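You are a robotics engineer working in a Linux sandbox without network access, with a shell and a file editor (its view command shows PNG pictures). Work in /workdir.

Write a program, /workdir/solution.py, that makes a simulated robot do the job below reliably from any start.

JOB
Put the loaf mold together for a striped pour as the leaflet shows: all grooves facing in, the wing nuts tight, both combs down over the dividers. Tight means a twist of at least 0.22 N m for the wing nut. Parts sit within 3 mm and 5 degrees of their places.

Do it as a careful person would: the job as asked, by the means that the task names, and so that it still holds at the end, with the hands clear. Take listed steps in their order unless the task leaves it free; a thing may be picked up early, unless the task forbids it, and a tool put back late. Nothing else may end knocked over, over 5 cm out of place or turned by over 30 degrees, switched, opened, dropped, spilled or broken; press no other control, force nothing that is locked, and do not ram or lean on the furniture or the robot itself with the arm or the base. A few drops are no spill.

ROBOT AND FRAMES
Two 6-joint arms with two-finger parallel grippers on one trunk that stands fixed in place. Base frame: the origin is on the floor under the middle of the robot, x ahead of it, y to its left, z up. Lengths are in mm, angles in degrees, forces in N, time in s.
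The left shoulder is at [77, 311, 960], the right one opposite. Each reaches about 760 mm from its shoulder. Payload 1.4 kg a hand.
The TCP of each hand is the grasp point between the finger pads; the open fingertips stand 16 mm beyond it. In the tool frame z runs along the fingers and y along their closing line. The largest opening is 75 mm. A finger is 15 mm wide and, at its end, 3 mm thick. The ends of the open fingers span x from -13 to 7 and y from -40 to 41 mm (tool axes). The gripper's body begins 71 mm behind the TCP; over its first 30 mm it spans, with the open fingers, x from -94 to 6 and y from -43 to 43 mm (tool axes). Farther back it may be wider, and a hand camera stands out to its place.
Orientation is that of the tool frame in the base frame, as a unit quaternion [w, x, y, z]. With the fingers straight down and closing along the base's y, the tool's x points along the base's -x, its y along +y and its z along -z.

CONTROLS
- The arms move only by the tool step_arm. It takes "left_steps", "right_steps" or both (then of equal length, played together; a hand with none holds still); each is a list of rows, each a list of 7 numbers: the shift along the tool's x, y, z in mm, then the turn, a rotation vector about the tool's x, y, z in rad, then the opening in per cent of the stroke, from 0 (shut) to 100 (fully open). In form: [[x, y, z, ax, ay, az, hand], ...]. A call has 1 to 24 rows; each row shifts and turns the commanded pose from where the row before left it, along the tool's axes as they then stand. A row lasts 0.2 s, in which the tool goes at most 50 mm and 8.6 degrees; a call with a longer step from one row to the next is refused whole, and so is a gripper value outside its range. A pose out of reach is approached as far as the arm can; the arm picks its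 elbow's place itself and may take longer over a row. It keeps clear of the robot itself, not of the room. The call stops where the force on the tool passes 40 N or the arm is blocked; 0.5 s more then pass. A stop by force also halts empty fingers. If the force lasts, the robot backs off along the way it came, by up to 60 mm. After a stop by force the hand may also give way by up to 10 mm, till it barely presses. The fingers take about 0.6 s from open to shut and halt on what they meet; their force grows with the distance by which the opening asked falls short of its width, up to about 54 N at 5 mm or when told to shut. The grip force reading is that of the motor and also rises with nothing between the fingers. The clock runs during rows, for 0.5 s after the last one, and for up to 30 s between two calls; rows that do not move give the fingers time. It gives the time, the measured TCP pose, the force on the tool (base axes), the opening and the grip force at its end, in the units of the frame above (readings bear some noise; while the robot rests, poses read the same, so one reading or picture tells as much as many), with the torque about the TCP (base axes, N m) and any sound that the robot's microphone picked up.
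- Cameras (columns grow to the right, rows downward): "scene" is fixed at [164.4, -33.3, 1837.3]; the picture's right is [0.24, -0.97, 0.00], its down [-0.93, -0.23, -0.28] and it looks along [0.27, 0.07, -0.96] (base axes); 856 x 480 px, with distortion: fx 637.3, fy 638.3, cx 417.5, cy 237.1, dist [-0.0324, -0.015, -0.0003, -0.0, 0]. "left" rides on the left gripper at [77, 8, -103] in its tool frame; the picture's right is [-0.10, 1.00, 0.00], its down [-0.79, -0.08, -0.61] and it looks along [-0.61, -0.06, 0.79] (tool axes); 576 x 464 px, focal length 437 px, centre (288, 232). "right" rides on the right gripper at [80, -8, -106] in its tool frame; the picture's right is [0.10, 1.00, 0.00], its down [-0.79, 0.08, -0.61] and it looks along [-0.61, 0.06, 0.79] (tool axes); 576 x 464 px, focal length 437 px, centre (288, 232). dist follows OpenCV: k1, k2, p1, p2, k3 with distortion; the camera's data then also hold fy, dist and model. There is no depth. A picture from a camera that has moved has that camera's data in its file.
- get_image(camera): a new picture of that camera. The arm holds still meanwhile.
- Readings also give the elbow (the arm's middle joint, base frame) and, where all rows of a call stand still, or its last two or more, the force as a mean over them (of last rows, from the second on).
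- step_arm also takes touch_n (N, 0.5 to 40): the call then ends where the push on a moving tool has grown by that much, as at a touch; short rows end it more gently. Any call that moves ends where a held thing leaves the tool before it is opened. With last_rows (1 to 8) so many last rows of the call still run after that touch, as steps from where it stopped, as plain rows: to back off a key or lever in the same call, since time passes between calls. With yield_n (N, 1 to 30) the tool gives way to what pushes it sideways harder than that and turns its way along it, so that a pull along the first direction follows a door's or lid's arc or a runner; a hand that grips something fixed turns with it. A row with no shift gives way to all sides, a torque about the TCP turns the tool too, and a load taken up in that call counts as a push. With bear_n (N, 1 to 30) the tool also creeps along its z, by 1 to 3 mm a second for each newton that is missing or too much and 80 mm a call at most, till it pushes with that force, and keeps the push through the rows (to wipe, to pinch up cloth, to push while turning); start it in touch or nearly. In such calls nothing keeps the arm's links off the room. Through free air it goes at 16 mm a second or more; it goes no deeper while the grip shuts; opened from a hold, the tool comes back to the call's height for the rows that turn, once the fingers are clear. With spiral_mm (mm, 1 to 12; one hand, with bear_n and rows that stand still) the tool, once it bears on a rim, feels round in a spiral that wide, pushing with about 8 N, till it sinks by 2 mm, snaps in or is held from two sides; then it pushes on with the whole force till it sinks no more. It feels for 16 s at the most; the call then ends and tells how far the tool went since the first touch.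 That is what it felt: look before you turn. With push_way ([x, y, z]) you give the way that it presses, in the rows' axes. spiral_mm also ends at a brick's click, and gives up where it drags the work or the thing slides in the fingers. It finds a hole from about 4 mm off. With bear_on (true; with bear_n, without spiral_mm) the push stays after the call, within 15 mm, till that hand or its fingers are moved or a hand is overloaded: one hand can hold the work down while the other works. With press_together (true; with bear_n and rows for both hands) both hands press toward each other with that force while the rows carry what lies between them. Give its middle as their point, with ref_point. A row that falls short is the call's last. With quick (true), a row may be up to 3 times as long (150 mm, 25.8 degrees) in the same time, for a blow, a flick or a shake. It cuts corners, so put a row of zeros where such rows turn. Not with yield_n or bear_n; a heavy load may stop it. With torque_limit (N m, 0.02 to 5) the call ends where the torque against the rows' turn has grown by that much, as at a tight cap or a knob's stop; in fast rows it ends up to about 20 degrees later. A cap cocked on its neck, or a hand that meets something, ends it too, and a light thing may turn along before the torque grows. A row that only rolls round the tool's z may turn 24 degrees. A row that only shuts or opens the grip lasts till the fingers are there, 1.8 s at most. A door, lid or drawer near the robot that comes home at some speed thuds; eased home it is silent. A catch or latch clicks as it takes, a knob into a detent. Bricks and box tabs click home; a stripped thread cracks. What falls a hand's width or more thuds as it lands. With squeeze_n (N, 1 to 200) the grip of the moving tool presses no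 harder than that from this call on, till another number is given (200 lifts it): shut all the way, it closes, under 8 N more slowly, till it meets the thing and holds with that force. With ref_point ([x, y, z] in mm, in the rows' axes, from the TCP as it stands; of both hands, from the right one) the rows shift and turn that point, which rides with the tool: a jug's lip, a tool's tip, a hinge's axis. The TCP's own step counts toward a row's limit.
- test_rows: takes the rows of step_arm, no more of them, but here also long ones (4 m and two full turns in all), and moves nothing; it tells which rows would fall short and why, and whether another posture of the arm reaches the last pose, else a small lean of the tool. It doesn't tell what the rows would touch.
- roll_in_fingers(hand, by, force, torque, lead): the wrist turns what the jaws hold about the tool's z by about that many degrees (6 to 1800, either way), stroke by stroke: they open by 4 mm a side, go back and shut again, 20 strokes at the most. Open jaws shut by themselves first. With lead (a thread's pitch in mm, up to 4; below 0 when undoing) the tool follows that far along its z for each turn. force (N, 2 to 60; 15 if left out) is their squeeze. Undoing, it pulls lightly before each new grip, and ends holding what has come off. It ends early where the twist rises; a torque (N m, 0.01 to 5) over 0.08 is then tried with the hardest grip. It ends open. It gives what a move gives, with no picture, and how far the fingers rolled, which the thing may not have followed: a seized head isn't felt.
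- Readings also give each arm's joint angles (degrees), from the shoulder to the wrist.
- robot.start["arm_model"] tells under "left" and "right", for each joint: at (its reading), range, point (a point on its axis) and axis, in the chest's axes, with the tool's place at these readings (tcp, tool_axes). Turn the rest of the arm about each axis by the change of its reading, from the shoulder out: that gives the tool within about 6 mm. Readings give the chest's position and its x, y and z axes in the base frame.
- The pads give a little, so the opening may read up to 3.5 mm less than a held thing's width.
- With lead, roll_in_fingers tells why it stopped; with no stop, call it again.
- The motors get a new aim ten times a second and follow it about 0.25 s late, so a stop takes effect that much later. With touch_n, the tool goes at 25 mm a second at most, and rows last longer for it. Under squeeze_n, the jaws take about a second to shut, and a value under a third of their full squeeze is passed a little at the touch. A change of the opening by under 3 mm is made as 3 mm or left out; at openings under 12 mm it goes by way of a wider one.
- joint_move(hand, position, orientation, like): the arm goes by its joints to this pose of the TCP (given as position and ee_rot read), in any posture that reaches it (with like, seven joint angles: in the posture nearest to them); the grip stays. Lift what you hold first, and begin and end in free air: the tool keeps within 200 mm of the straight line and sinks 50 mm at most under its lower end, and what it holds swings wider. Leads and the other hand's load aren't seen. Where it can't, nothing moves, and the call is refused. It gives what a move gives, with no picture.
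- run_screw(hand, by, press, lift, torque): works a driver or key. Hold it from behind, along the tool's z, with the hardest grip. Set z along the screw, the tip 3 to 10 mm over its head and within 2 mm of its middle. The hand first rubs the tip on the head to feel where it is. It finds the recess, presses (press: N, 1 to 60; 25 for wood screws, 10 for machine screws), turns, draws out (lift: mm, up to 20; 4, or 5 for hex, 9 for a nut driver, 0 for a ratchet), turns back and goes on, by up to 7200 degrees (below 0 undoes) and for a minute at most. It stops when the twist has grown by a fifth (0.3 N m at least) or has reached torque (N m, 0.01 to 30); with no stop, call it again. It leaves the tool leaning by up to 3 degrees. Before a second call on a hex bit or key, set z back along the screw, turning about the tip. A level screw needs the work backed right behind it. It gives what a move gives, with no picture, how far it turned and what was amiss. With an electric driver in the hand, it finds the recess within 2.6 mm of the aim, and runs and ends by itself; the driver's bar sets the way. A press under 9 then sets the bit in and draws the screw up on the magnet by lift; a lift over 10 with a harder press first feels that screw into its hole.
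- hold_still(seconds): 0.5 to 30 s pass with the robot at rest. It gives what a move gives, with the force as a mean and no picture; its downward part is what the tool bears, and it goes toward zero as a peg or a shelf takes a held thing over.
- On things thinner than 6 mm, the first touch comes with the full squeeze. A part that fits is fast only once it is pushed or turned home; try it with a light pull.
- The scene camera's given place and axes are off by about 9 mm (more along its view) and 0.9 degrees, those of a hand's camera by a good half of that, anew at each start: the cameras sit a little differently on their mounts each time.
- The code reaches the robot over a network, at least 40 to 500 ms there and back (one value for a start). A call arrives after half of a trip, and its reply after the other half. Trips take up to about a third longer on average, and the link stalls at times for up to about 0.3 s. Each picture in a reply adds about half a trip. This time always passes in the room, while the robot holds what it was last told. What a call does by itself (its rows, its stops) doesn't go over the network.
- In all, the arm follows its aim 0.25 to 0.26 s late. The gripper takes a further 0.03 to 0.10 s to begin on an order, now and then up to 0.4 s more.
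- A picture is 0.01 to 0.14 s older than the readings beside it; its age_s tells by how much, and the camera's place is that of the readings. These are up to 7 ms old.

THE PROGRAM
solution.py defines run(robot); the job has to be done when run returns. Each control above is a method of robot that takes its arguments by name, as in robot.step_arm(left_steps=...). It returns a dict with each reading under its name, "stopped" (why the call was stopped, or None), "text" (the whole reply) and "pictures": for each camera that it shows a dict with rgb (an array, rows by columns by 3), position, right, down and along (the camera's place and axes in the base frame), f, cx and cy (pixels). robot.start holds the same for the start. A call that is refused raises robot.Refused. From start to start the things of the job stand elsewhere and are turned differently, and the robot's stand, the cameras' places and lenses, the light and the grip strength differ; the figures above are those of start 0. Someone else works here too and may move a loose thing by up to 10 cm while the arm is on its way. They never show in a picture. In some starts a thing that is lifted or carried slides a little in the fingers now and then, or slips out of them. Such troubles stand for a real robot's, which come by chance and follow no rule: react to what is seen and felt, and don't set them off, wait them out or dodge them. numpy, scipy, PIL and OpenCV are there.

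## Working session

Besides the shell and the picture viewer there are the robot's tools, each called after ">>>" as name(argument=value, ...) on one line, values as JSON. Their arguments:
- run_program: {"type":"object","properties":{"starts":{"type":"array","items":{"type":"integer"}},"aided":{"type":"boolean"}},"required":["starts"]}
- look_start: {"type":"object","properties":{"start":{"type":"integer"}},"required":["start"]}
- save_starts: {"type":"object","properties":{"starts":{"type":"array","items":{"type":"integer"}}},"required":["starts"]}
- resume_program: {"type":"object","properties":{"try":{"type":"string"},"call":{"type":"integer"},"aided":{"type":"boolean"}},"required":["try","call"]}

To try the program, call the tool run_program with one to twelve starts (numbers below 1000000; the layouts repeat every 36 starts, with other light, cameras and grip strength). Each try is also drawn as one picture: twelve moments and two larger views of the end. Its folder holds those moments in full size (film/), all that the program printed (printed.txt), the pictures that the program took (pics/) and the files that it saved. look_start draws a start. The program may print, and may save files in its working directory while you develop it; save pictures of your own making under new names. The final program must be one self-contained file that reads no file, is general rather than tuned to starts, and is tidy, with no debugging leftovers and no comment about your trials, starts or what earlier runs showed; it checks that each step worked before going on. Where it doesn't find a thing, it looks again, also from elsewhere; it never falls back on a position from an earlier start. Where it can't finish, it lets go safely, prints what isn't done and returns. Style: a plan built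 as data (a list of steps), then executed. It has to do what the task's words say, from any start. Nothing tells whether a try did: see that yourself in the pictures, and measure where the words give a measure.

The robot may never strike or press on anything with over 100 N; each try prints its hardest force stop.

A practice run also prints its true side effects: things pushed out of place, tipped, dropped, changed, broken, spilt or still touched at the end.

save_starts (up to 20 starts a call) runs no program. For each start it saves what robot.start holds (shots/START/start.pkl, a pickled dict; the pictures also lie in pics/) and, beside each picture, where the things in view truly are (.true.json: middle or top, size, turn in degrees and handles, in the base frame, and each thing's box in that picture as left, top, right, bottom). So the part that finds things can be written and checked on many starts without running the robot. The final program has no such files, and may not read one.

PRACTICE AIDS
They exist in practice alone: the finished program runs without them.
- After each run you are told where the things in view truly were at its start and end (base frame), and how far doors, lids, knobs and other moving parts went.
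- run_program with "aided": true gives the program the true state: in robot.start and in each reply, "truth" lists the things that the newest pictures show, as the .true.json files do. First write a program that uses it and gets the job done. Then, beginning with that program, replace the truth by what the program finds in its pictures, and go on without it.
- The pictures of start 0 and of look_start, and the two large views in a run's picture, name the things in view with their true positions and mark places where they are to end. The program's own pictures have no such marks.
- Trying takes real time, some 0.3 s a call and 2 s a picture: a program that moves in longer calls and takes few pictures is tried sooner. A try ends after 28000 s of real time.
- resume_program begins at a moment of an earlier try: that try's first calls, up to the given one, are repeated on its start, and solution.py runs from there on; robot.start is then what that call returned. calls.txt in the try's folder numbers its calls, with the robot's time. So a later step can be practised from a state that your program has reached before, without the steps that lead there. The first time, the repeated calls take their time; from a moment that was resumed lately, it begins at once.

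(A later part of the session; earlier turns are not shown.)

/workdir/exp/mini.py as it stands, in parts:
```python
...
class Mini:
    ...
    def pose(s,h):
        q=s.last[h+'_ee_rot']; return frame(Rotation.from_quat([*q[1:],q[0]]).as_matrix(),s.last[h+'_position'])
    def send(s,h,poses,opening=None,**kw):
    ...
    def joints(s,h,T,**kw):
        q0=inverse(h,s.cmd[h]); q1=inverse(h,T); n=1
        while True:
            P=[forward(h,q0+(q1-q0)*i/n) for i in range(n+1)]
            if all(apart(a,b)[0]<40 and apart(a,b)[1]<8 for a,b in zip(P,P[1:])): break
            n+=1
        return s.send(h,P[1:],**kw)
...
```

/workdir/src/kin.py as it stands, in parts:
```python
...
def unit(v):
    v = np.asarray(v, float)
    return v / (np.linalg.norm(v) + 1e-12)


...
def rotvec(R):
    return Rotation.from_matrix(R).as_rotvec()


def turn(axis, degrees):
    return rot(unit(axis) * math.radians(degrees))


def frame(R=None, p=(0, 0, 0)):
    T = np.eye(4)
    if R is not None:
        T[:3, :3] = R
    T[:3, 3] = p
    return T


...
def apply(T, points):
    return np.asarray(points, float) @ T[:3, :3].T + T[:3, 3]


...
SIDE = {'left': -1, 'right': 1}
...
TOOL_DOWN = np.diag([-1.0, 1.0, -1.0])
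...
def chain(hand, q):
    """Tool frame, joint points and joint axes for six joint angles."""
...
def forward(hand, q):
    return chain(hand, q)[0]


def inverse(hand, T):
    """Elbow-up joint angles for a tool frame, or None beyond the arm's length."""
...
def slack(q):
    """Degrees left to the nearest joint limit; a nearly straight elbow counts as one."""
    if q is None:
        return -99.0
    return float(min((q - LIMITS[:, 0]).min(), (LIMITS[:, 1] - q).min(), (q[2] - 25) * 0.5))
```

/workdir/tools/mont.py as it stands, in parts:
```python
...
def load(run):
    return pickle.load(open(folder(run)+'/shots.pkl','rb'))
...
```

View /workdir/pics/a.png

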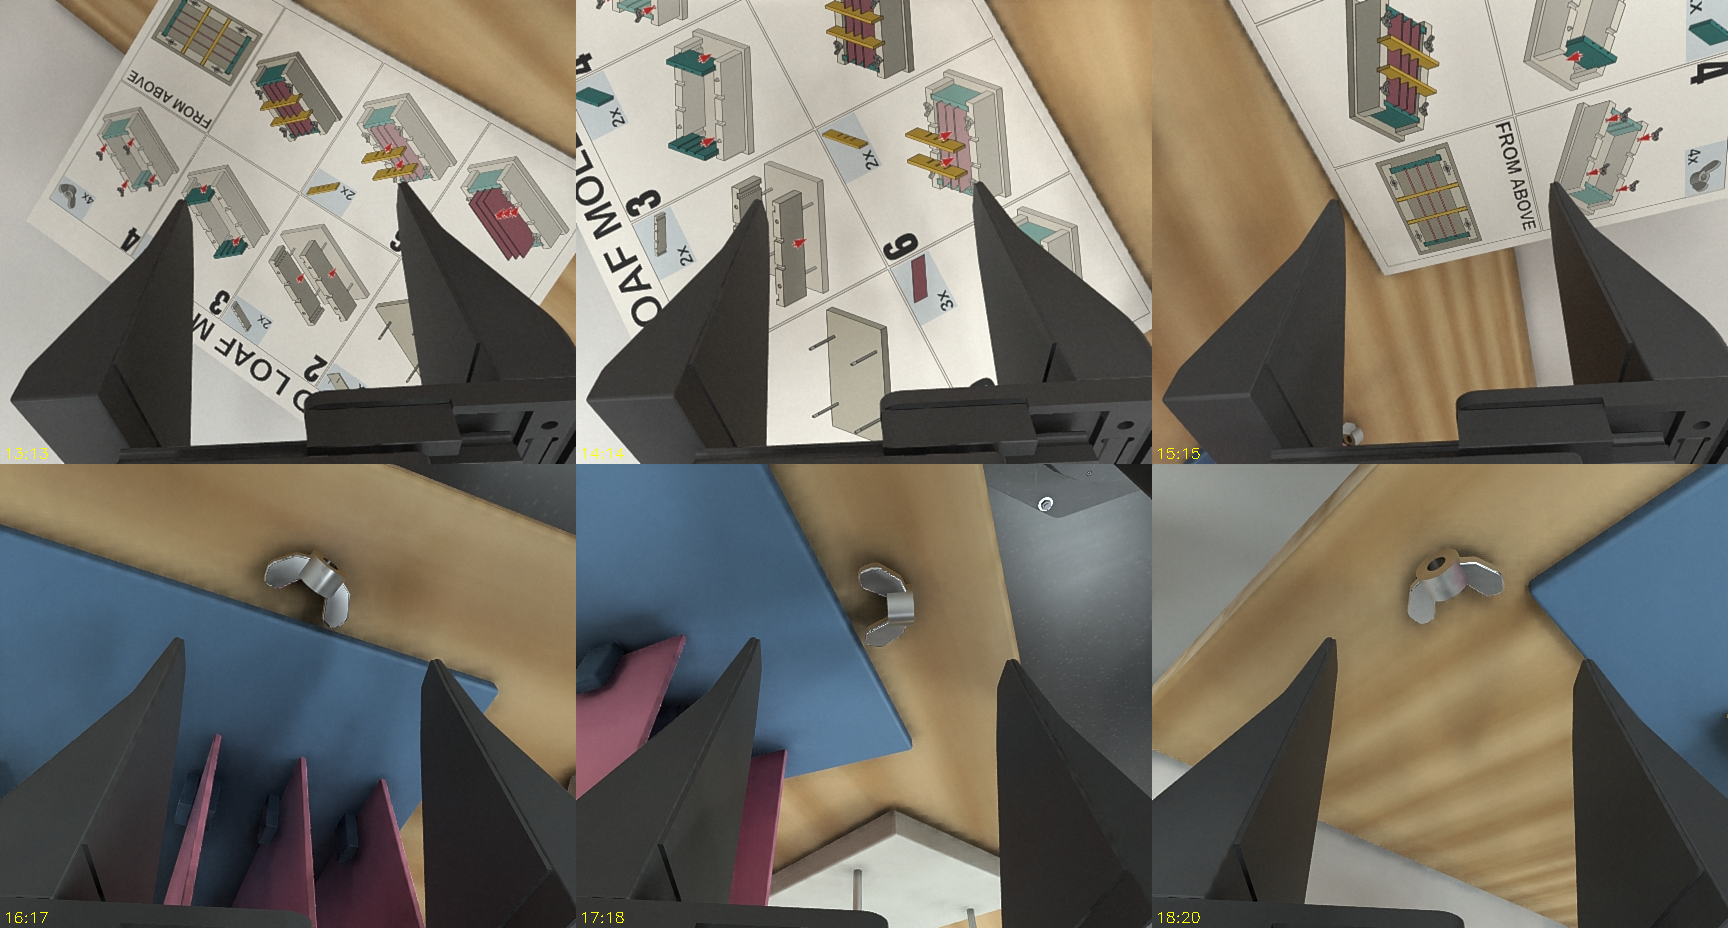

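```bash
cd /workdir; cat > exp/t_arm.py <<'E'
for f in ('src/kin','src/shapes','src/fit','src/gripper','tools/dbg'): exec(open(f'/workdir/{f}.py').read())
D=pickle.load(open('/tmp/ba1.pkl','rb'))
def jac(h,q):
    T,P,A=chain(h,q); return np.vstack([np.cross(A,T[:3,3]-P).T,A.T]),T,P,A
def grav(h,q):
    T,P,A=chain(h,q)
    m=[(1,.5*(P[1]+P[2]),1.3),(2,.5*(P[2]+P[3]),1.0),(3,P[4],.4),(5,apply(T,[-40,0,-100]),.9)]
    return np.array([sum(np.cross(c-P[j],-Z*w*9.81)@A[j] for k,c,w in m if k>=j)/1000 for j in range(6)])
for k,S in zip((0,8),D):
  for h in ('left','right'):
    V=[v for v in S if v[0]==h]; E=[];Q=[];G=[];Js=[]
    for _,q,R,T in V:
        q=inverse(h,R); J,_,_,_=jac(h,q)
        e=np.concatenate([T[:3,3]-R[:3,3],rotvec(T[:3,:3]@R[:3,:3].T)])
        E.append(np.degrees(np.linalg.solve(J,e))); Q.append(q); G.append(grav(h,q))
    E,Q,G=map(np.array,(E,Q,G)); dq=np.vstack([np.zeros(6),np.diff(Q,axis=0)])
    print(k,h,len(V))
    for e,q,g,d in zip(E,Q,G,dq): print(np.round(q).astype(int),e,g,np.sign(d).astype(int))
E
python3 exp/t_arm.py
```

```text
0 left 35
[ 37  24  95  54 116 -89] [-0.03  1.35 -1.16  1.42  1.92 -1.08] [ 0.    7.55  4.46  0.17 -0.29  0.  ] [0 0 0 0 0 0]
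[  0  37  81  57 112 -72] [ 0.42  1.69 -2.14  2.22  1.26 -0.64] [ 0.    9.08  4.43  0.12 -0.25  0.01] [-1  1 -1  1 -1  1]
[33 21 97 47 94 19] [-0.15  1.08 -0.66  1.06  1.61 -1.32] [ 0.    7.43  4.66  0.35 -0.03 -0.  ] [ 1 -1  1 -1 -1  1]
[  9  26  80  66 119 -94] [ 0.51  1.6  -1.75  1.85  1.35 -0.6 ] [ 0.    8.02  4.66  0.21 -0.31  0.  ] [-1  1 -1  1  1 -1]
[ 12   4 102  60  81 -26] [ 0.15  0.78  0.23  0.35  1.58 -0.83] [ 0.    5.34  4.8   0.35  0.07 -0.  ] [ 1 -1  1 -1 -1  1]
[-22  28  86  66  65  64] [ 1.16  1.15 -1.15  1.27  1.58  0.13] [ 0.    7.97  4.34 -0.03  0.28 -0.01] [-1  1 -1  1 -1  1]
[ 30   6 101  59  94  66] [-0.03  1.14 -0.46  0.97  1.66 -1.2 ] [ 0.    5.64  4.79  0.35 -0.01 -0.01] [ 1 -1  1 -1  1  1]
[  5   9 108  52 104  60] [ 0.63  1.3  -0.88  1.13  1.54 -0.57] [ 0.    5.8   4.58  0.26 -0.11 -0.  ] [-1  1  1 -1  1 -1]
[ 34  37  76  65 112 -64] [-0.12  1.64 -1.97  1.99  1.6  -1.14] [ 0.    9.07  4.43  0.04 -0.25  0.01] [ 1  1 -1  1  1 -1]
[-34  31  86  68  68  71] [ 1.14  1.1  -0.91  1.14  1.25 -0.04] [ 0.    8.15  4.21 -0.13  0.25 -0.  ] [-1 -1  1  1 -1  1]
[ 66  23  93  60 136 -98] [-0.76  0.78 -0.16  0.45  1.69 -2.09] [ 0.    7.42  4.49  0.12 -0.44 -0.  ] [ 1 -1  1 -1  1 -1]
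[-27  12  98  66  62  79] [ 1.38  0.97 -0.55  0.75  1.71  0.26] [ 0.    6.12  4.53  0.1   0.3  -0.01] [-1 -1  1  1 -1  1]
[  63   40   79   76  137 -109] [-0.64  1.22 -0.98  0.77  2.02 -1.55] [ 0.    8.87  4.01 -0.3  -0.43 -0.02] [ 1  1 -1  1  1 -1]
[-29  15  94  68  70  90] [ 1.37  0.89 -0.44  0.84  1.67  0.21] [ 0.    6.47  4.52  0.08  0.23 -0.  ] [-1 -1  1 -1 -1  1]
[ 19  17  98  60  86 -42] [-0.11  1.23 -0.85  1.16  1.43 -1.15] [ 0.    6.73  4.45  0.08  0.02 -0.  ] [ 1  1  1 -1  1 -1]
[-2 15 98 62 92 29] [ 0.91  1.24 -0.92  1.19  1.63 -0.25] [ 0.    6.51  4.48  0.09 -0.   -0.  ] [-1 -1 -1  1  1  1]
[  55   38   68   75  134 -110] [-0.34  1.67 -1.79  1.64  1.79 -1.38] [ 0.    9.16  4.45 -0.   -0.43 -0.01] [ 1  1 -1  1  1 -1]
[-31  55  58  84  63  59] [ 1.06  1.79 -2.49  1.92  1.1  -0.25] [ 0.   10.23  3.96 -0.43  0.28  0.  ] [-1  1 -1  1 -1  1]
[ 53  15  97  56 120 -79] [-0.37  0.89 -0.09  0.58  1.67 -1.78] [ 0.    6.69  4.69  0.28 -0.32  0.01] [ 1 -1  1 -1  1 -1]
[ -2  26  92  64 106 -39] [ 0.66  1.47 -1.44  1.53  1.38 -0.46] [ 0.    7.57  4.26 -0.07 -0.18  0.01] [-1  1 -1  1 -1  1]
[27 21 91 59 95 90] [ 0.11  1.34 -1.07  1.34  1.96 -1.05] [ 0.    7.42  4.64  0.23 -0.01 -0.01] [ 1 -1 -1 -1 -1  1]
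[ 16  23  98  58 132 -96] [ 0.36  1.44 -1.52  1.6   1.41 -0.78] [ 0.    7.29  4.29  0.03 -0.42 -0.  ] [-1  1  1 -1  1 -1]
[-20  20 103  52  88 -15] [ 0.74  1.19 -0.95  1.37  1.27 -0.2 ] [ 0.    6.98  4.32  0.11  0.01 -0.  ] [-1 -1  1 -1 -1  1]
[ -1  34  94  62 111 -53] [ 0.53  1.39 -1.5   1.45  1.26 -0.46] [ 0.    8.06  3.78 -0.29 -0.23  0.  ] [ 1  1 -1  1  1 -1]
[-29  35  83  63  78  34] [ 1.14  1.17 -1.11  1.33  1.25 -0.1 ] [ 0.    8.61  4.26 -0.06  0.14 -0.01] [-1  1 -1  1 -1  1]
[-19  30  89  57  80 -62] [ 0.59  1.46 -1.69  1.92  1.09 -0.38] [ 0.    8.18  4.4   0.1   0.07 -0.  ] [ 1 -1  1 -1  1 -1]
[ -34   41   70   73   70 -100] [ 0.87  1.51 -1.7   1.82  1.07 -0.3 ] [ 0.    9.33  4.29 -0.12  0.16 -0.  ] [-1  1 -1  1 -1 -1]
[ -6  26  97  53  86 -41] [ 0.71  1.24 -1.26  1.52  1.54 -0.36] [ 0.    7.65  4.29  0.08  0.02 -0.  ] [ 1 -1  1 -1  1  1]
[ 12  37  88  63 112 -55] [ 0.28  1.52 -1.95  1.73  1.55 -0.66] [ 0.    8.52  3.87 -0.26 -0.24  0.  ] [ 1  1 -1  1  1 -1]
[  4   7 124  34 110  57] [ 0.41  1.32 -0.85  0.97  1.5  -0.77] [ 0.    5.26  4.38  0.4  -0.17 -0.  ] [-1 -1  1 -1 -1  1]
[-12   8 117  41 105  51] [ 0.93  1.16 -0.69  1.11  1.41 -0.22] [ 0.    5.58  4.52  0.36 -0.12 -0.  ] [-1  1 -1  1 -1 -1]
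[ 45  25  89  60 116 -51] [-0.39  1.1  -0.8   1.07  1.6  -1.52] [ 0.    7.74  4.52  0.13 -0.28  0.01] [ 1  1 -1  1  1 -1]
[ 29  13 111  43  82 -25] [-0.08  1.09 -0.54  1.02  1.58 -1.25] [ 0.    6.2   4.52  0.32  0.06 -0.  ] [-1 -1  1 -1 -1  1]
[ 52  30  96  61 113 -60] [-0.63  1.15 -0.98  1.05  1.73 -1.57] [ 0.    7.71  3.9  -0.21 -0.26  0.  ] [ 1  1 -1  1  1 -1]
[ 30 -21 154   6  90   6] [-0.68  1.77  1.1  -1.86  0.74 -1.64] [ 0.    2.11  4.84  0.97 -0.   -0.  ] [-1 -1  1 -1 -1  1]
0 right 30
[  52   41   67   49  109 -100] [-0.09  0.93 -0.34  0.89  1.22  1.52] [ 0.   10.02  5.04  0.6  -0.21  0.01] [0 0 0 0 0 0]
[ 17  13 101  56  98  43] [ 0.16  0.89 -0.4   0.73  1.47  1.91] [ 0.    6.33  4.61  0.24 -0.06 -0.  ] [-1 -1  1  1 -1  1]
[39 49 50 63 65 94] [ 0.13  1.8  -2.3   2.66  1.66  1.73] [ 0.   10.66  4.88  0.44  0.27 -0.01] [ 1  1 -1  1 -1  1]
[ -13   21   88   66   73 -107] [ 0.36  1.22 -0.8   1.22  0.7   2.27] [0.   7.3  4.57 0.13 0.13 0.01] [-1 -1  1  1  1 -1]
[30 38 76 46 66 64] [ 0.04  1.4  -1.69  2.19  1.86  1.81] [ 0.    9.59  4.87  0.49  0.25 -0.02] [ 1  1 -1 -1 -1  1]
[-15  37  86  61  61  80] [ 0.55  1.25 -1.53  1.53  1.11  2.44] [ 0.    8.74  4.1  -0.1   0.31 -0.  ] [-1 -1  1  1 -1  1]
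[ 53  52  52  66 106  62] [ 0.05  1.43 -1.03  1.41  1.91  1.75] [ 0.   10.68  4.7   0.25 -0.12 -0.  ] [ 1  1 -1  1  1 -1]
[ 14  20  87  65 103 -66] [ 0.25  0.8  -0.37  0.76  1.27  2.18] [ 0.    7.3   4.63  0.19 -0.16  0.01] [-1 -1  1 -1 -1 -1]
[ 73  49  58  60 131 -98] [-0.37  0.15  1.19 -0.34  1.13  0.87] [ 0.   10.55  4.75  0.3  -0.4   0.  ] [ 1  1 -1 -1  1 -1]
[-1 32 79 68 78 81] [ 0.5   1.46 -1.74  1.78  1.48  2.31] [ 0.    8.51  4.47  0.04  0.15 -0.  ] [-1 -1  1  1 -1  1]
[32 43 69 55 74 95] [ 0.14  1.54 -1.92  2.3   2.07  1.9 ] [ 0.    9.99  4.76  0.35  0.19 -0.01] [ 1  1 -1 -1 -1  1]
[ 44  20  99  57 114  86] [-0.4   0.66  0.26  0.42  1.73  1.5 ] [ 0.    6.99  4.41  0.11 -0.2  -0.  ] [ 1 -1  1  1  1 -1]
[ 56  40  68  65 111 -74] [-0.32  1.01 -0.41  0.97  1.62  1.66] [ 0.    9.54  4.62  0.17 -0.24  0.01] [ 1  1 -1  1 -1 -1]
[-5 25 97 59 66 75] [ 0.53  1.32 -1.35  1.47  1.27  2.31] [ 0.    7.42  4.17 -0.05  0.27 -0.  ] [-1 -1  1 -1 -1  1]
[ 52  43  57  56 108 -99] [-0.26  0.9  -0.19  0.81  1.21  1.51] [ 0.   10.25  5.06  0.62 -0.2   0.01] [ 1  1 -1 -1  1 -1]
[-13  20  97  62  64  94] [ 0.52  1.43 -1.45  1.57  1.2   2.33] [0.   7.   4.34 0.02 0.29 0.  ] [-1 -1  1  1 -1  1]
[41 37 72 55 75 78] [ 0.1   1.56 -1.72  2.2   1.84  1.8 ] [ 0.    9.44  4.85  0.41  0.17 -0.01] [ 1  1 -1 -1  1 -1]
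[ 40  43  65  74 130 -91] [-0.11  0.83 -0.7   0.55  1.33  1.37] [ 0.    9.58  4.41 -0.03 -0.4  -0.  ] [-1  1 -1  1  1 -1]
[52 33 68 63 95 60] [-0.17  1.03 -0.55  1.41  1.94  1.72] [ 0.    9.04  4.84  0.39 -0.02 -0.01] [ 1 -1  1 -1 -1  1]
[ 14  25  80  65 110 -90] [ 0.01  0.92 -0.78  1.02  0.81  1.9 ] [ 0.    7.97  4.73  0.28 -0.23  0.01] [-1 -1  1  1  1 -1]
[42 27 81 49 85 99] [ 0.    1.22 -0.93  1.68  2.13  1.75] [ 0.    8.53  5.03  0.59  0.08 -0.01] [ 1  1  1 -1 -1  1]
[24 30 82 67 96 89] [ 0.06  0.87 -0.71  1.1   1.58  1.95] [ 0.    8.29  4.44  0.03 -0.03 -0.  ] [-1  1  1  1  1 -1]
[ 24  32 108  44  90   9] [-0.34  0.96 -1.2   1.41  1.51  1.67] [ 0.    7.55  3.45 -0.14  0.01  0.  ] [-1  1  1 -1 -1 -1]
[ 26  19 127  27  83 -38] [ 0.03  1.16 -1.54  2.28  2.22  2.27] [ 0.    5.96  3.5   0.18  0.05 -0.  ] [ 1 -1  1 -1 -1 -1]
[-13  16 133  21  95  32] [ 0.33  1.05 -1.74  2.66  0.64  2.05] [ 0.    5.43  3.36  0.23 -0.03 -0.  ] [-1 -1  1 -1  1  1]
[-13   1 152   2  84  -7] [ 0.37  1.8  -1.06  0.81  0.88  2.42] [ 0.    3.72  3.53  0.62  0.05 -0.  ] [-1 -1  1 -1 -1 -1]
[ -3  31  96  43  72 -56] [ 0.07  1.3  -1.28  1.44  0.83  2.22] [ 0.    8.3   4.35  0.25  0.15 -0.  ] [ 1  1 -1  1 -1 -1]
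[  1  44  73  54  83 -34] [ 0.07  1.42 -1.87  1.78  0.86  2.19] [ 0.    9.83  4.53  0.2   0.05 -0.  ] [ 1  1 -1  1  1  1]
[22 30 87 57 90  7] [ 0.02  0.88 -0.63  0.86  1.52  1.94] [ 0.    8.32  4.45  0.12  0.   -0.  ] [ 1 -1  1  1  1  1]
[ 17  20 104  44  80 -37] [ 0.05  1.02 -0.68  0.9   1.41  2.01] [ 0.    7.11  4.46  0.28  0.08 -0.  ] [-1 -1  1 -1 -1 -1]
8 left 22
[ 48  36  77  66 117 -76] [ 1.17 -0.23  1.04 -1.29  2.58  3.99] [ 0.    8.93  4.42  0.02 -0.3   0.  ] [0 0 0 0 0 0]
[ 13  28  95  63 108 -43] [ 0.91 -1.21  1.85 -2.04  2.04  3.18] [ 0.    7.63  3.99 -0.2  -0.2   0.01] [-1 -1  1 -1 -1  1]
[45 32 83 52 97 31] [ 0.87 -0.61  1.27 -1.65  2.26  3.14] [ 0.    8.73  4.7   0.33 -0.05 -0.  ] [ 1  1 -1 -1 -1  1]
[ 29   5 108  62 121 -89] [ 1.5  -0.88  1.09 -0.92  2.47  4.31] [ 0.    5.21  4.53  0.13 -0.33  0.  ] [-1 -1  1  1  1 -1]
[ 29   7  99  58  86 -10] [ 0.95 -0.92  1.05 -1.33  2.46  3.16] [ 0.    5.83  4.84  0.39  0.03 -0.  ] [-1  1 -1 -1 -1  1]
[ -9   9 111  61  68  62] [ 0.46 -1.77  2.04 -2.32  2.18  2.84] [ 0.    5.44  4.2  -0.06  0.24 -0.01] [-1  1  1  1 -1  1]
[43 16 90 62 97 79] [ 1.34 -1.25  2.01 -2.14  2.59  3.64] [ 0.    6.84  4.78  0.32 -0.04 -0.01] [ 1  1 -1  1  1  1]
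[ 29  -4 122  58 107  84] [ 1.42 -1.59  1.52 -1.52  2.45  3.73] [ 0.    3.86  4.41  0.1  -0.14 -0.  ] [-1 -1  1 -1  1  1]
[ 47  41  73  62 115 -67] [ 1.04 -0.44  1.34 -1.55  2.42  3.63] [ 0.    9.48  4.48  0.09 -0.28  0.01] [ 1  1 -1  1  1 -1]
[-27  11 114  64  71  63] [-0.09 -1.46  1.69 -2.13  1.94  2.3 ] [ 0.    5.39  3.89 -0.26  0.22 -0.  ] [-1 -1  1  1 -1  1]
[ 40  34  59  77  76 104] [ 1.42 -1.66  3.26 -3.22  2.89  3.71] [ 0.    8.89  4.65  0.28  0.17 -0.  ] [ 1  1 -1  1  1  1]
[-15  -8 118  68  65  76] [ 0.39 -1.95  1.66 -1.7   2.22  2.85] [ 0.    3.45  4.48  0.05  0.28 -0.  ] [-1 -1  1 -1 -1 -1]
[  64   29   72   78  124 -105] [ 1.49  0.55  0.11 -0.44  2.63  4.64] [ 0.    8.22  4.48  0.03 -0.35 -0.  ] [ 1  1 -1  1  1 -1]
[ 29   5 111  62 104  88] [ 1.41 -1.52  1.77 -1.97  2.42  3.49] [ 0.    5.11  4.4   0.05 -0.11 -0.  ] [-1 -1  1 -1 -1  1]
[ 34  23  91  61  87 -27] [ 1.07 -0.91  1.47 -1.84  2.46  3.53] [ 0.    7.52  4.48  0.1   0.01 -0.  ] [ 1  1 -1 -1 -1 -1]
[ 18  -3 119  60  93  50] [ 1.16 -1.72  1.63 -1.78  2.15  3.48] [ 0.    4.07  4.43  0.07 -0.01 -0.  ] [-1 -1  1 -1  1  1]
[ 55  34  84  56 119 -90] [ 1.16 -0.18  1.05 -1.39  2.62  3.79] [ 0.    8.74  4.44  0.14 -0.32  0.  ] [ 1  1 -1 -1  1 -1]
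[ 29   0 119  60 112 -57] [ 1.42 -0.75  0.9  -1.1   2.21  3.63] [ 0.    4.33  4.29 -0.   -0.25  0.01] [-1 -1  1  1 -1  1]
[30 31 79 67 70 61] [ 0.82 -1.52  2.78 -3.18  2.51  2.99] [ 0.    8.39  4.49  0.06  0.23 -0.01] [ 1  1 -1  1 -1  1]
[ -1   6 118  51  94  50] [ 0.56 -1.69  1.83 -1.98  1.96  2.81] [ 0.    5.1   4.27  0.09 -0.01 -0.  ] [-1 -1  1 -1  1 -1]
[ 40  35  74  61  87 -14] [ 1.   -0.78  1.68 -1.99  2.32  3.43] [ 0.    9.06  4.66  0.23  0.02 -0.  ] [ 1  1 -1  1 -1 -1]
[ 39   9 117  63 129 -86] [ 1.62 -0.34  0.8  -0.87  2.28  4.83] [ 0.    5.12  3.91 -0.21 -0.39 -0.  ] [-1 -1  1  1  1 -1]
8 right 22
[ 47  30  81  51 108 -89] [ 0.98 -1.01  2.08 -2.6   0.78 -0.91] [ 0.    8.69  4.86  0.45 -0.21  0.01] [0 0 0 0 0 0]
[  0 -10 125  53  95  27] [ 0.57 -2.05  1.71 -1.91  0.54 -1.3 ] [ 0.    3.34  4.67  0.29 -0.03 -0.  ] [-1 -1  1  1 -1  1]
[31 32 80 55 63 85] [ 0.62 -0.78  1.41 -2.14  0.9  -1.38] [ 0.    8.78  4.74  0.33  0.29 -0.01] [ 1  1 -1  1 -1  1]
[-50  31  99  81  40 108] [-0.33 -0.43  1.3  -1.42  0.48 -3.53] [ 0.    7.28  3.3  -0.67  0.4   0.02] [-1 -1  1  1 -1  1]
[27 37 71 63 76 32] [ 0.83 -1.79  3.27 -3.67  1.07 -0.8 ] [ 0.    9.23  4.64  0.2   0.16 -0.01] [ 1  1 -1 -1  1 -1]
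[ 10  30  98  62 117 -54] [ 0.34 -1.69  2.49 -3.22 -0.14 -1.63] [ 0.    7.64  3.76 -0.28 -0.29  0.  ] [-1 -1  1 -1  1 -1]
[  66   43   64   65  127 -110] [ 1.2  -0.49  1.82 -2.38  0.82 -0.54] [ 0.    9.86  4.65  0.21 -0.37 -0.  ] [ 1  1 -1  1  1 -1]
[ -2   8 102  67 100 -69] [ 0.11 -1.52  1.62 -2.21 -0.01 -1.79] [ 0.    5.53  4.53  0.09 -0.13  0.  ] [-1 -1  1  1 -1  1]
[ 60  59  51  72 133 -87] [ 1.14 -0.63  2.3  -2.53  0.89 -0.42] [ 0.   10.94  4.4  -0.03 -0.42  0.  ] [ 1  1 -1  1  1 -1]
[-14  13 112  66  68  38] [ 0.4  -1.64  1.99 -2.77  0.65 -1.63] [ 0.    5.57  3.86 -0.3   0.24 -0.01] [-1 -1  1 -1 -1  1]
[ 60  42  73  69 136 -99] [ 0.92 -0.05  0.74 -1.25  0.53 -0.08] [ 0.    9.41  4.3  -0.08 -0.44 -0.01] [ 1  1 -1  1  1 -1]
[-30  -6 119  65  60  89] [-0.52 -1.16  1.09 -1.12  0.17 -2.75] [ 0.    3.59  4.45  0.05  0.32 -0.  ] [-1 -1  1 -1 -1  1]
[  66   48   70   72  131 -104] [ 1.09  0.74  0.07 -1.21  0.67 -0.15] [ 0.    9.79  4.08 -0.23 -0.4  -0.01] [ 1  1 -1  1  1 -1]
[-16   4 114  61  76  84] [ 0.19 -1.46  1.58 -1.96  0.45 -2.02] [ 0.    4.92  4.36  0.04  0.18 -0.  ] [-1 -1  1 -1 -1  1]
[23 39 74 63 75 72] [ 1.07 -1.16  2.12 -2.62  1.17 -0.69] [ 0.    9.3   4.48  0.09  0.18 -0.01] [ 1  1 -1  1 -1 -1]
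[ 41  -9 132  51 114  82] [ 1.45 -1.06  0.87 -0.9   0.84 -0.08] [ 0.    3.22  4.35  0.15 -0.21 -0.  ] [ 1 -1  1 -1  1  1]
[ 50  30  85  64 109 -65] [ 1.04 -0.84  1.88 -2.58  0.67 -0.66] [ 0.    8.19  4.41  0.03 -0.22  0.01] [ 1  1 -1  1 -1 -1]
[-26  16 111  63  69  53] [-0.03 -1.38  1.81 -2.43  0.37 -2.04] [ 0.    5.92  3.82 -0.28  0.24 -0.  ] [-1 -1  1 -1 -1  1]
[ 47  32  73  57 109 -88] [ 0.9  -1.14  2.3  -2.71  0.69 -0.92] [ 0.    8.93  4.91  0.46 -0.21  0.01] [ 1  1 -1 -1  1 -1]
[-36   5 117  60  64  85] [-0.49 -0.96  1.24 -1.68  0.24 -2.75] [ 0.    4.88  4.19 -0.05  0.29 -0.  ] [-1 -1  1  1 -1  1]
[35 30 81 60 78 58] [ 1.01 -1.24  2.24 -2.83  1.12 -0.73] [ 0.    8.44  4.62  0.21  0.15 -0.01] [ 1  1 -1  1  1 -1]
[ 35  14 110  55 131 -96] [ 1.13 -0.99  1.45 -1.71  0.37 -0.23] [ 0.    6.06  4.23  0.04 -0.41 -0.  ] [ 1 -1  1 -1  1 -1]
```

```bash
cd /workdir; cat > exp/t_arm2.py <<'E'
for f in ('src/kin','src/shapes','src/fit','src/gripper','tools/dbg'): exec(open(f'/workdir/{f}.py').read())
D=pickle.load(open('/tmp/ba1.pkl','rb'))
def grav(h,q):
    T,P,A=chain(h,q)
    m=[(1,.5*(P[1]+P[2]),1.3),(2,.5*(P[2]+P[3]),1.0),(3,P[4],.4),(5,apply(T,[-40,0,-100]),.9)]
    return np.array([sum(np.cross(c-P[j],-Z*w*9.81)@A[j] for k,c,w in m if k>=j)/1000 for j in range(6)])
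def feats(h,q,dq,which):
    T,P,A=chain(h,q); p=T[:3,3]; R=T[:3,:3]
    J=np.vstack([np.cross(A,p-P).T*math.pi/180,A.T]); g=grav(h,q); F=[]
    if 'off' in which: F.append(J)
    if 'grav' in which: F.append(J[:,1:5]*g[1:5]/[8,4.5,.5,.5])
    if 'baset' in which: F.append(np.vstack([np.eye(3),np.zeros((3,3))])*5)
    if 'baser' in which: F.append(np.vstack([np.cross(np.eye(3),p-P[0]).T*math.pi/180,np.eye(3)]))
    if 'toolt' in which: F.append(np.vstack([R,np.zeros((3,3))])*3)
    if 'toolr' in which: F.append(np.vstack([np.zeros((3,3)),R]))
    if 'scale' in which: F.append(J*(q-[10,25,90,60,90,0])/90)
    if 'back' in which: F.append(J*np.sign(dq)*.3)
    if 'len' in which: F.append(np.vstack([np.array([unit(P[2]-P[1]),unit(P[3]-P[2]),unit(P[4]-P[3])]).T*2,np.zeros((3,3))]))
    if 'sin' in which: F+= [J*np.sin(np.radians(q)),J*np.cos(np.radians(q))]
    if 'wr' in which: F.append(np.vstack([np.zeros((3,3)),np.eye(3)]))
    return np.hstack(F)
W=np.array([1/.7]*3+[1/.15]*3)
for which in ['off','off grav','off baset','off grav baset','off grav baset baser','off grav baset baser toolt toolr','off grav baset baser toolt toolr back','off grav baset baser toolt toolr scale','off grav baset baser toolt toolr len','off grav baset baser toolt toolr scale back len wr','off grav baset toolt back']:
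  print(which)
  for k,S in zip((0,8),D):
   for h in ('left','right'):
    V=[v for v in S if v[0]==h]; 
    if k==0 and h=='left': V=V[:-1]
    Q=np.array([inverse(h,v[2]) for v in V]); dq=np.vstack([np.zeros(6),np.diff(Q,axis=0)])
    E=np.array([np.concatenate([T[:3,3]-R[:3,3],np.degrees(rotvec(T[:3,:3]@R[:3,:3].T))]) for _,_,R,T in V])
    F=np.array([feats(h,q,d,which.split()) for q,d in zip(Q,dq)]); n=F.shape[2]; res=[]
    def sol(m):
        A=(F[m]*W[:,None]).reshape(-1,n); return np.linalg.solve(A.T@A+np.eye(n)/1.5**2,A.T@(E[m]*W).ravel())
    for i in range(len(V)): res.append(E[i]-F[i]@sol(np.arange(len(V))!=i))
    print('  ',k,h,np.sqrt(np.mean(np.square(res),0)), sol(np.arange(len(V))) if len(which)<27 else '')
E
python3 exp/t_arm2.py
```

```text
off
   0 left [2.9  3.57 1.17 0.26 0.15 0.13] [ 0.34  1.2  -1.    1.37  1.49 -0.77]
   0 right [1.3  2.47 1.37 0.48 0.27 0.18] [ 0.03  1.25 -1.1   1.47  1.37  1.91]
   8 left [1.37 1.66 2.18 0.33 0.48 0.26] [ 0.95 -0.9   1.46 -1.88  2.26  3.24]
   8 right [2.33 1.94 2.59 0.37 0.41 0.25] [ 0.64 -0.89  1.64 -2.45  0.45 -1.31]
off grav
   0 left [2.44 3.37 0.77 0.3  0.21 0.15] [ 0.32  1.48 -3.45  1.32  1.37 -0.79 -0.25  2.54 -0.18 -0.66]
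   0 right [1.23 2.39 1.26 0.5  0.26 0.19] [ 0.03  1.12 -1.51  1.29  1.38  1.92  0.08  0.49  0.26 -0.23]
   8 left [1.13 1.61 0.76 0.3  0.4  0.26] [ 0.96 -2.24  1.1  -1.9   2.31  3.25  1.39  0.48  0.1   0.17]
   8 right [1.78 1.98 1.08 0.38 0.42 0.21] [ 0.68 -2.26  1.74 -2.43  0.54 -1.21  1.25 -0.    0.24  0.26]
off baset
   0 left [0.62 0.79 0.69 0.25 0.17 0.13] [ 0.32 -0.51  0.75  1.36  1.52 -0.79  1.69 -0.33 -0.62]
   0 right [0.91 0.89 1.61 0.48 0.28 0.17] [ 0.43  0.15  0.4   1.09  1.44  2.28  1.23 -0.15 -0.17]
   8 left [0.87 1.22 1.11 0.26 0.35 0.19] [ 0.15  0.22 -0.57 -1.12  2.25  2.49 -1.67 -0.35 -0.46]
   8 right [0.96 1.01 1.16 0.37 0.31 0.22] [ 0.29  0.24  0.81 -2.86  0.47 -1.61 -1.31  0.06  0.69]
off grav baset
   0 left [0.4  0.78 0.52 0.23 0.15 0.13] [ 0.31 -1.18 -0.06  1.24  1.5  -0.8   0.68  0.95  0.18 -0.1   1.71 -0.36 -0.55]
   0 right [0.76 0.82 1.18 0.48 0.28 0.17] [ 0.43 -0.8   0.35  0.91  1.46  2.29  0.61  0.41  0.21  0.06  1.39 -0.06 -0.23]
   8 left [0.9  0.86 0.79 0.19 0.24 0.19] [ 0.12 -0.92 -1.18 -1.08  2.24  2.46  0.89  0.89  0.26 -0.1  -1.47 -0.53 -0.63]
   8 right [0.77 0.75 0.79 0.39 0.27 0.21] [ 0.34 -0.71  0.37 -2.59  0.51 -1.53  0.69  0.46  0.13  0.   -1.15  0.09  0.37]
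off grav baset baser
   0 left [0.43 0.72 0.47 0.14 0.11 0.12] [ 0.16 -0.67  0.25  1.29  1.53 -0.77  0.58  0.66  0.23  0.29  1.78 -0.34 -0.67 -0.04 -0.58 -0.16]
   0 right [0.87 0.86 0.87 0.26 0.21 0.16] [ 0.24  0.71  0.36  0.87  1.2   2.43  0.06  0.49  0.1   0.53  1.45 -0.21 -0.24  0.09 -1.08  0.24]
   8 left [0.58 0.7  0.47 0.16 0.22 0.19] [ 0.11 -0.29 -0.16 -1.12  1.91  2.61  0.56  0.02  0.29  0.2  -1.24 -0.34 -0.65  0.17 -0.66 -0.11]
   8 right [0.67 0.79 0.62 0.24 0.19 0.2 ] [ 0.2   0.1   0.66 -2.6   0.37 -1.43  0.39  0.29  0.21  0.54 -1.01  0.03  0.28  0.02 -0.85  0.2 ]
off grav baset baser toolt toolr
   0 left [0.4  0.69 0.48 0.11 0.1  0.11] 
   0 right [0.83 0.81 0.9  0.24 0.2  0.15] 
   8 left [0.66 0.7  0.4  0.09 0.13 0.17] 
   8 right [0.78 0.88 0.59 0.2  0.18 0.2 ] 
off grav baset baser toolt toolr back
   0 left [0.37 0.6  0.49 0.12 0.1  0.08] 
   0 right [0.87 0.67 0.91 0.22 0.2  0.13] 
   8 left [0.63 0.69 0.38 0.09 0.12 0.14] 
   8 right [0.78 0.95 0.63 0.2  0.17 0.13] 
off grav baset baser toolt toolr scale
   0 left [0.4  0.68 0.46 0.12 0.11 0.08] 
   0 right [0.85 0.84 0.86 0.23 0.19 0.15] 
   8 left [0.63 0.66 0.34 0.08 0.13 0.16] 
   8 right [0.79 0.92 0.59 0.21 0.18 0.13] 
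off grav baset baser toolt toolr len
   0 left [0.4  0.69 0.48 0.11 0.11 0.11] 
   0 right [0.78 0.79 0.87 0.23 0.19 0.15] 
   8 left [0.66 0.72 0.33 0.09 0.13 0.16] 
   8 right [0.81 0.9  0.62 0.2  0.18 0.2 ] 
off grav baset baser toolt toolr scale back len wr
   0 left [0.34 0.58 0.47 0.12 0.12 0.07] 
   0 right [0.75 0.64 0.9  0.21 0.2  0.13] 
   8 left [0.59 0.76 0.34 0.1  0.13 0.16] 
   8 right [0.82 0.95 0.74 0.21 0.18 0.12] 
off grav baset toolt back
   0 left [0.4  0.61 0.55 0.24 0.15 0.1 ] [ 0.27 -1.11 -0.12  1.27  1.49 -0.83  0.69  0.91  0.1  -0.2   1.7  -0.36 -0.83  0.09 -0.02 -0.51 -0.24 -0.05  0.02 -0.05 -0.1  -0.05]
   0 right [0.85 0.78 1.25 0.47 0.29 0.16] [ 0.43 -0.51  0.    0.98  1.43  2.29  0.53  0.49  0.2  -0.1   1.19 -0.12 -0.05 -0.02 -0.02  0.25 -0.22  0.07  0.08 -0.11 -0.41 -0.19]
   8 left [1.05 0.79 0.76 0.19 0.24 0.16] [ 0.05 -0.87 -0.27 -1.35  2.23  2.42  0.71  0.39  0.14 -0.19 -1.36 -0.66 -0.65 -0.09 -0.02 -0.41  0.02 -0.12 -0.46 -0.    0.   -0.44]
   8 right [0.82 0.92 0.87 0.37 0.28 0.15] [ 0.37 -0.28  0.58 -2.19  0.51 -1.52  0.31 -0.23  0.15  0.09 -1.25  0.04 -0.03  0.02  0.02 -0.18 -0.28  0.54  0.14  0.13  0.36 -0.27]
```

```bash
cd /workdir
cat > exp/e4.py <<'E'
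def run(robot):
    m=Mini(robot); rng=np.random.default_rng(1); log=[]
    def go(h,q,n=1,hold=0,tag=''):
        q0=inverse(h,m.cmd[h]); m.send(h,[forward(h,q0+(q-q0)*(i+1)/n) for i in range(n)]+[forward(h,q)]*hold)
        log.append((tag,h,q.copy(),inverse(h,m.pose(h)),m.q(h),m.last[h+'_force'],m.last['t']))
    for h in SIDE:
        T=frame(turn(Y,-15)@TOOL_DOWN,[420,-200*SIDE[h],900]); m.joints(h,T); q0=inverse(h,T)
        for a in list(np.arange(0,2.01,.2))+list(np.arange(1.8,-2.01,-.2))+list(np.arange(-1.8,.01,.2)):
            go(h,q0+a,tag='tri')
        for k in range(3): go(h,q0,hold=10,tag='wait')
        for k in range(25):
            while True:
                T=frame(turn(Z,rng.uniform(-80,80))@turn(Y,rng.uniform(-35,10))@TOOL_DOWN,[rng.uniform(280,480),-rng.uniform(100,400)*SIDE[h],rng.uniform(900,960)])
                if slack(inverse(h,T))>5: break
            m.joints(h,T); q=inverse(h,T); go(h,q,tag='far')
            for j in range(2):
                q=q+rng.choice([-1,1],6)*rng.uniform(1,2.5,6); go(h,q,2,tag='near')
        m.joints(h,frame(TOOL_DOWN,[262,-460*SIDE[h],1000]))
    pickle.dump(log,open('log.pkl','wb'))
    print(m.last['text'])
E
cat src/kin.py exp/mini.py exp/e4.py > solution.py
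```

```text
(no output)
```

>>> run_program(starts=[0,8])

```text
start 0: the program ran to its end; ended at 370 s after 292 calls; force stops 0; side effects: none; picture: runs/006_start0/film.png
truly, at the start (base frame, mm): mold base middle [456.0, 103.0, 789.0], turned 27.0 degrees; long wall middle [508.0, 485.0, 783.0], turned -177.0 degrees; grooved end plate middle [547.0, 346.0, 783.0], turned -91.0 degrees; long wall middle [484.0, 420.0, 783.0], turned -1.0 degrees; grooved end plate middle [417.0, 349.0, 783.0], turned -91.0 degrees; divider middle [506.0, -113.0, 790.0], turned 0.0 degrees; divider middle [506.0, -153.0, 790.0], turned 0.0 degrees; divider middle [506.0, -193.0, 790.0], turned 0.0 degrees; spacer comb middle [521.0, -250.0, 767.0], turned -90.0 degrees; spacer comb middle [521.0, -295.0, 767.0], turned -90.0 degrees; wing nut middle [496.0, -351.0, 747.0], turned 34.0 degrees; wing nut middle [321.0, -348.0, 747.0], turned 76.0 degrees; wing nut middle [642.0, -183.0, 747.0], turned -111.0 degrees; wing nut middle [324.0, -178.0, 747.0], turned 73.0 degrees; mold wall board middle [483.0, 392.0, 750.0], turned -91.0 degrees; mold divider board middle [481.0, -210.0, 754.0], turned -90.0 degrees
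truly, at the end (base frame, mm): mold base middle [456.0, 103.0, 789.0], turned 27.0 degrees; long wall middle [508.0, 485.0, 783.0], turned -177.0 degrees; grooved end plate middle [547.0, 346.0, 783.0], turned -91.0 degrees; long wall middle [484.0, 420.0, 783.0], turned -1.0 degrees; grooved end plate middle [417.0, 349.0, 783.0], turned -91.0 degrees; divider middle [506.0, -113.0, 790.0], turned 0.0 degrees; divider middle [506.0, -153.0, 790.0], turned 0.0 degrees; divider middle [506.0, -193.0, 790.0], turned 0.0 degrees; spacer comb middle [521.0, -250.0, 767.0], turned -90.0 degrees; spacer comb middle [521.0, -295.0, 767.0], turned -90.0 degrees; wing nut middle [496.0, -351.0, 747.0], turned 34.0 degrees; wing nut middle [321.0, -348.0, 747.0], turned 76.0 degrees; wing nut middle [642.0, -183.0, 747.0], turned -111.0 degrees; wing nut middle [324.0, -178.0, 747.0], turned 73.0 degrees; mold wall board middle [483.0, 392.0, 750.0], turned -91.0 degrees; mold divider board middle [481.0, -210.0, 754.0], turned -90.0 degrees
t: 369.9
left_position: [261.2, 460.0, 999.8]
left_ee_rot: [0.0, 0.0, 1.0, 0.001]
left_force: [0.1, -0.2, -0.3]
left_wrist_torque: [0.0, 0.0, -0.01]
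left_finger_gap: 74.9
left_grasp_force: 0.1
left_joint angles: [-33.1, 4.5, 0.0, 95.4, 80.0, 90.1, -33.1]
left_elbow: [94.1, 321.8, 1223.0]
right_position: [261.7, -459.1, 998.0]
right_ee_rot: [-0.002, 0.0, 1.0, 0.0]
right_force: [-0.1, 2.0, -1.2]
right_wrist_torque: [-0.01, 0.0, 0.0]
right_finger_gap: 74.9
right_grasp_force: 0.2
right_joint angles: [-32.8, 4.7, 0.0, 95.7, 79.8, 90.2, -32.8]
right_elbow: [95.1, -323.0, 1222.9]
right joints allow a turn about the tool's z of: [160.0, -80.0]
chest position: [0.0, 0.1, 960.1]
chest axes: [[1.0, 0.0, 0.0], [0.0, 1.0, 0.0], [0.0, 0.0, 1.0]]

start 8: the program ran to its end; ended at 340 s after 292 calls; force stops 0; side effects: none; picture: runs/006_start8/film.png
truly, at the start (base frame, mm): mold base middle [439.0, 12.0, 789.0], turned -83.0 degrees; long wall middle [384.0, 439.0, 780.0], turned -164.0 degrees; grooved end plate middle [449.0, 256.0, 783.0], turned -87.0 degrees; long wall middle [381.0, 326.0, 783.0], turned 3.0 degrees; grooved end plate middle [320.0, 250.0, 783.0], turned -87.0 degrees; divider middle [420.0, -210.0, 790.0], turned 0.0 degrees; divider middle [420.0, -250.0, 790.0], turned 0.0 degrees; divider middle [420.0, -290.0, 790.0], turned 0.0 degrees; spacer comb middle [435.0, -347.0, 767.0], turned -90.0 degrees; spacer comb middle [434.0, -392.0, 767.0], turned -90.0 degrees; wing nut middle [272.0, -79.0, 747.0], turned 137.0 degrees; wing nut middle [205.0, -440.0, 747.0], turned -155.0 degrees; wing nut middle [215.0, -221.0, 747.0], turned 67.0 degrees; wing nut middle [309.0, -484.0, 747.0], turned 174.0 degrees; mold wall board middle [382.0, 298.0, 750.0], turned -87.0 degrees; mold divider board middle [395.0, -307.0, 754.0], turned -90.0 degrees
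truly, at the end (base frame, mm): mold base middle [439.0, 12.0, 789.0], turned -83.0 degrees; long wall middle [384.0, 439.0, 780.0], turned -164.0 degrees; grooved end plate middle [449.0, 256.0, 783.0], turned -87.0 degrees; long wall middle [381.0, 326.0, 783.0], turned 3.0 degrees; grooved end plate middle [320.0, 250.0, 783.0], turned -87.0 degrees; divider middle [420.0, -210.0, 790.0], turned 0.0 degrees; divider middle [420.0, -250.0, 790.0], turned 0.0 degrees; divider middle [420.0, -290.0, 790.0], turned 0.0 degrees; spacer comb middle [435.0, -347.0, 767.0], turned -90.0 degrees; spacer comb middle [434.0, -392.0, 767.0], turned -90.0 degrees; wing nut middle [272.0, -79.0, 747.0], turned 137.0 degrees; wing nut middle [205.0, -440.0, 747.0], turned -155.0 degrees; wing nut middle [215.0, -221.0, 747.0], turned 67.0 degrees; wing nut middle [309.0, -484.0, 747.0], turned 174.0 degrees; mold divider board middle [395.0, -307.0, 754.0], turned -90.0 degrees; mold wall board middle [382.0, 298.0, 750.0], turned -87.0 degrees
t: 340.2
left_position: [262.1, 459.9, 1002.6]
left_ee_rot: [0.0, -0.002, 1.0, 0.003]
left_force: [-0.1, 0.1, 0.3]
left_wrist_torque: [0.02, 0.0, -0.01]
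left_finger_gap: 75.0
left_grasp_force: 0.0
left_joint angles: [-32.9, 4.7, 0.0, 94.6, 80.6, 90.2, -32.7]
left_elbow: [94.9, 323.0, 1223.0]
right_position: [262.2, -462.3, 999.6]
right_ee_rot: [0.002, 0.001, 1.0, -0.005]
right_force: [-0.8, 0.5, -1.1]
right_wrist_torque: [-0.03, -0.01, -0.06]
right_finger_gap: 75.0
right_grasp_force: 0.1
right_joint angles: [-33.2, 4.6, 0.0, 95.3, 79.6, 90.4, -33.1]
right_elbow: [93.9, -322.8, 1223.1]
right joints allow a turn about the tool's z of: [160.0, -80.0]
chest position: [-0.1, 0.1, 959.9]
chest axes: [[1.0, 0.0, 0.0], [0.0, 1.0, 0.0], [0.0, 0.0, 1.0]]
```

```bash
cd /workdir; ls runs
```

```text
003_start0
004_start0
005_start0
005_start8
006_start0
006_start8
```

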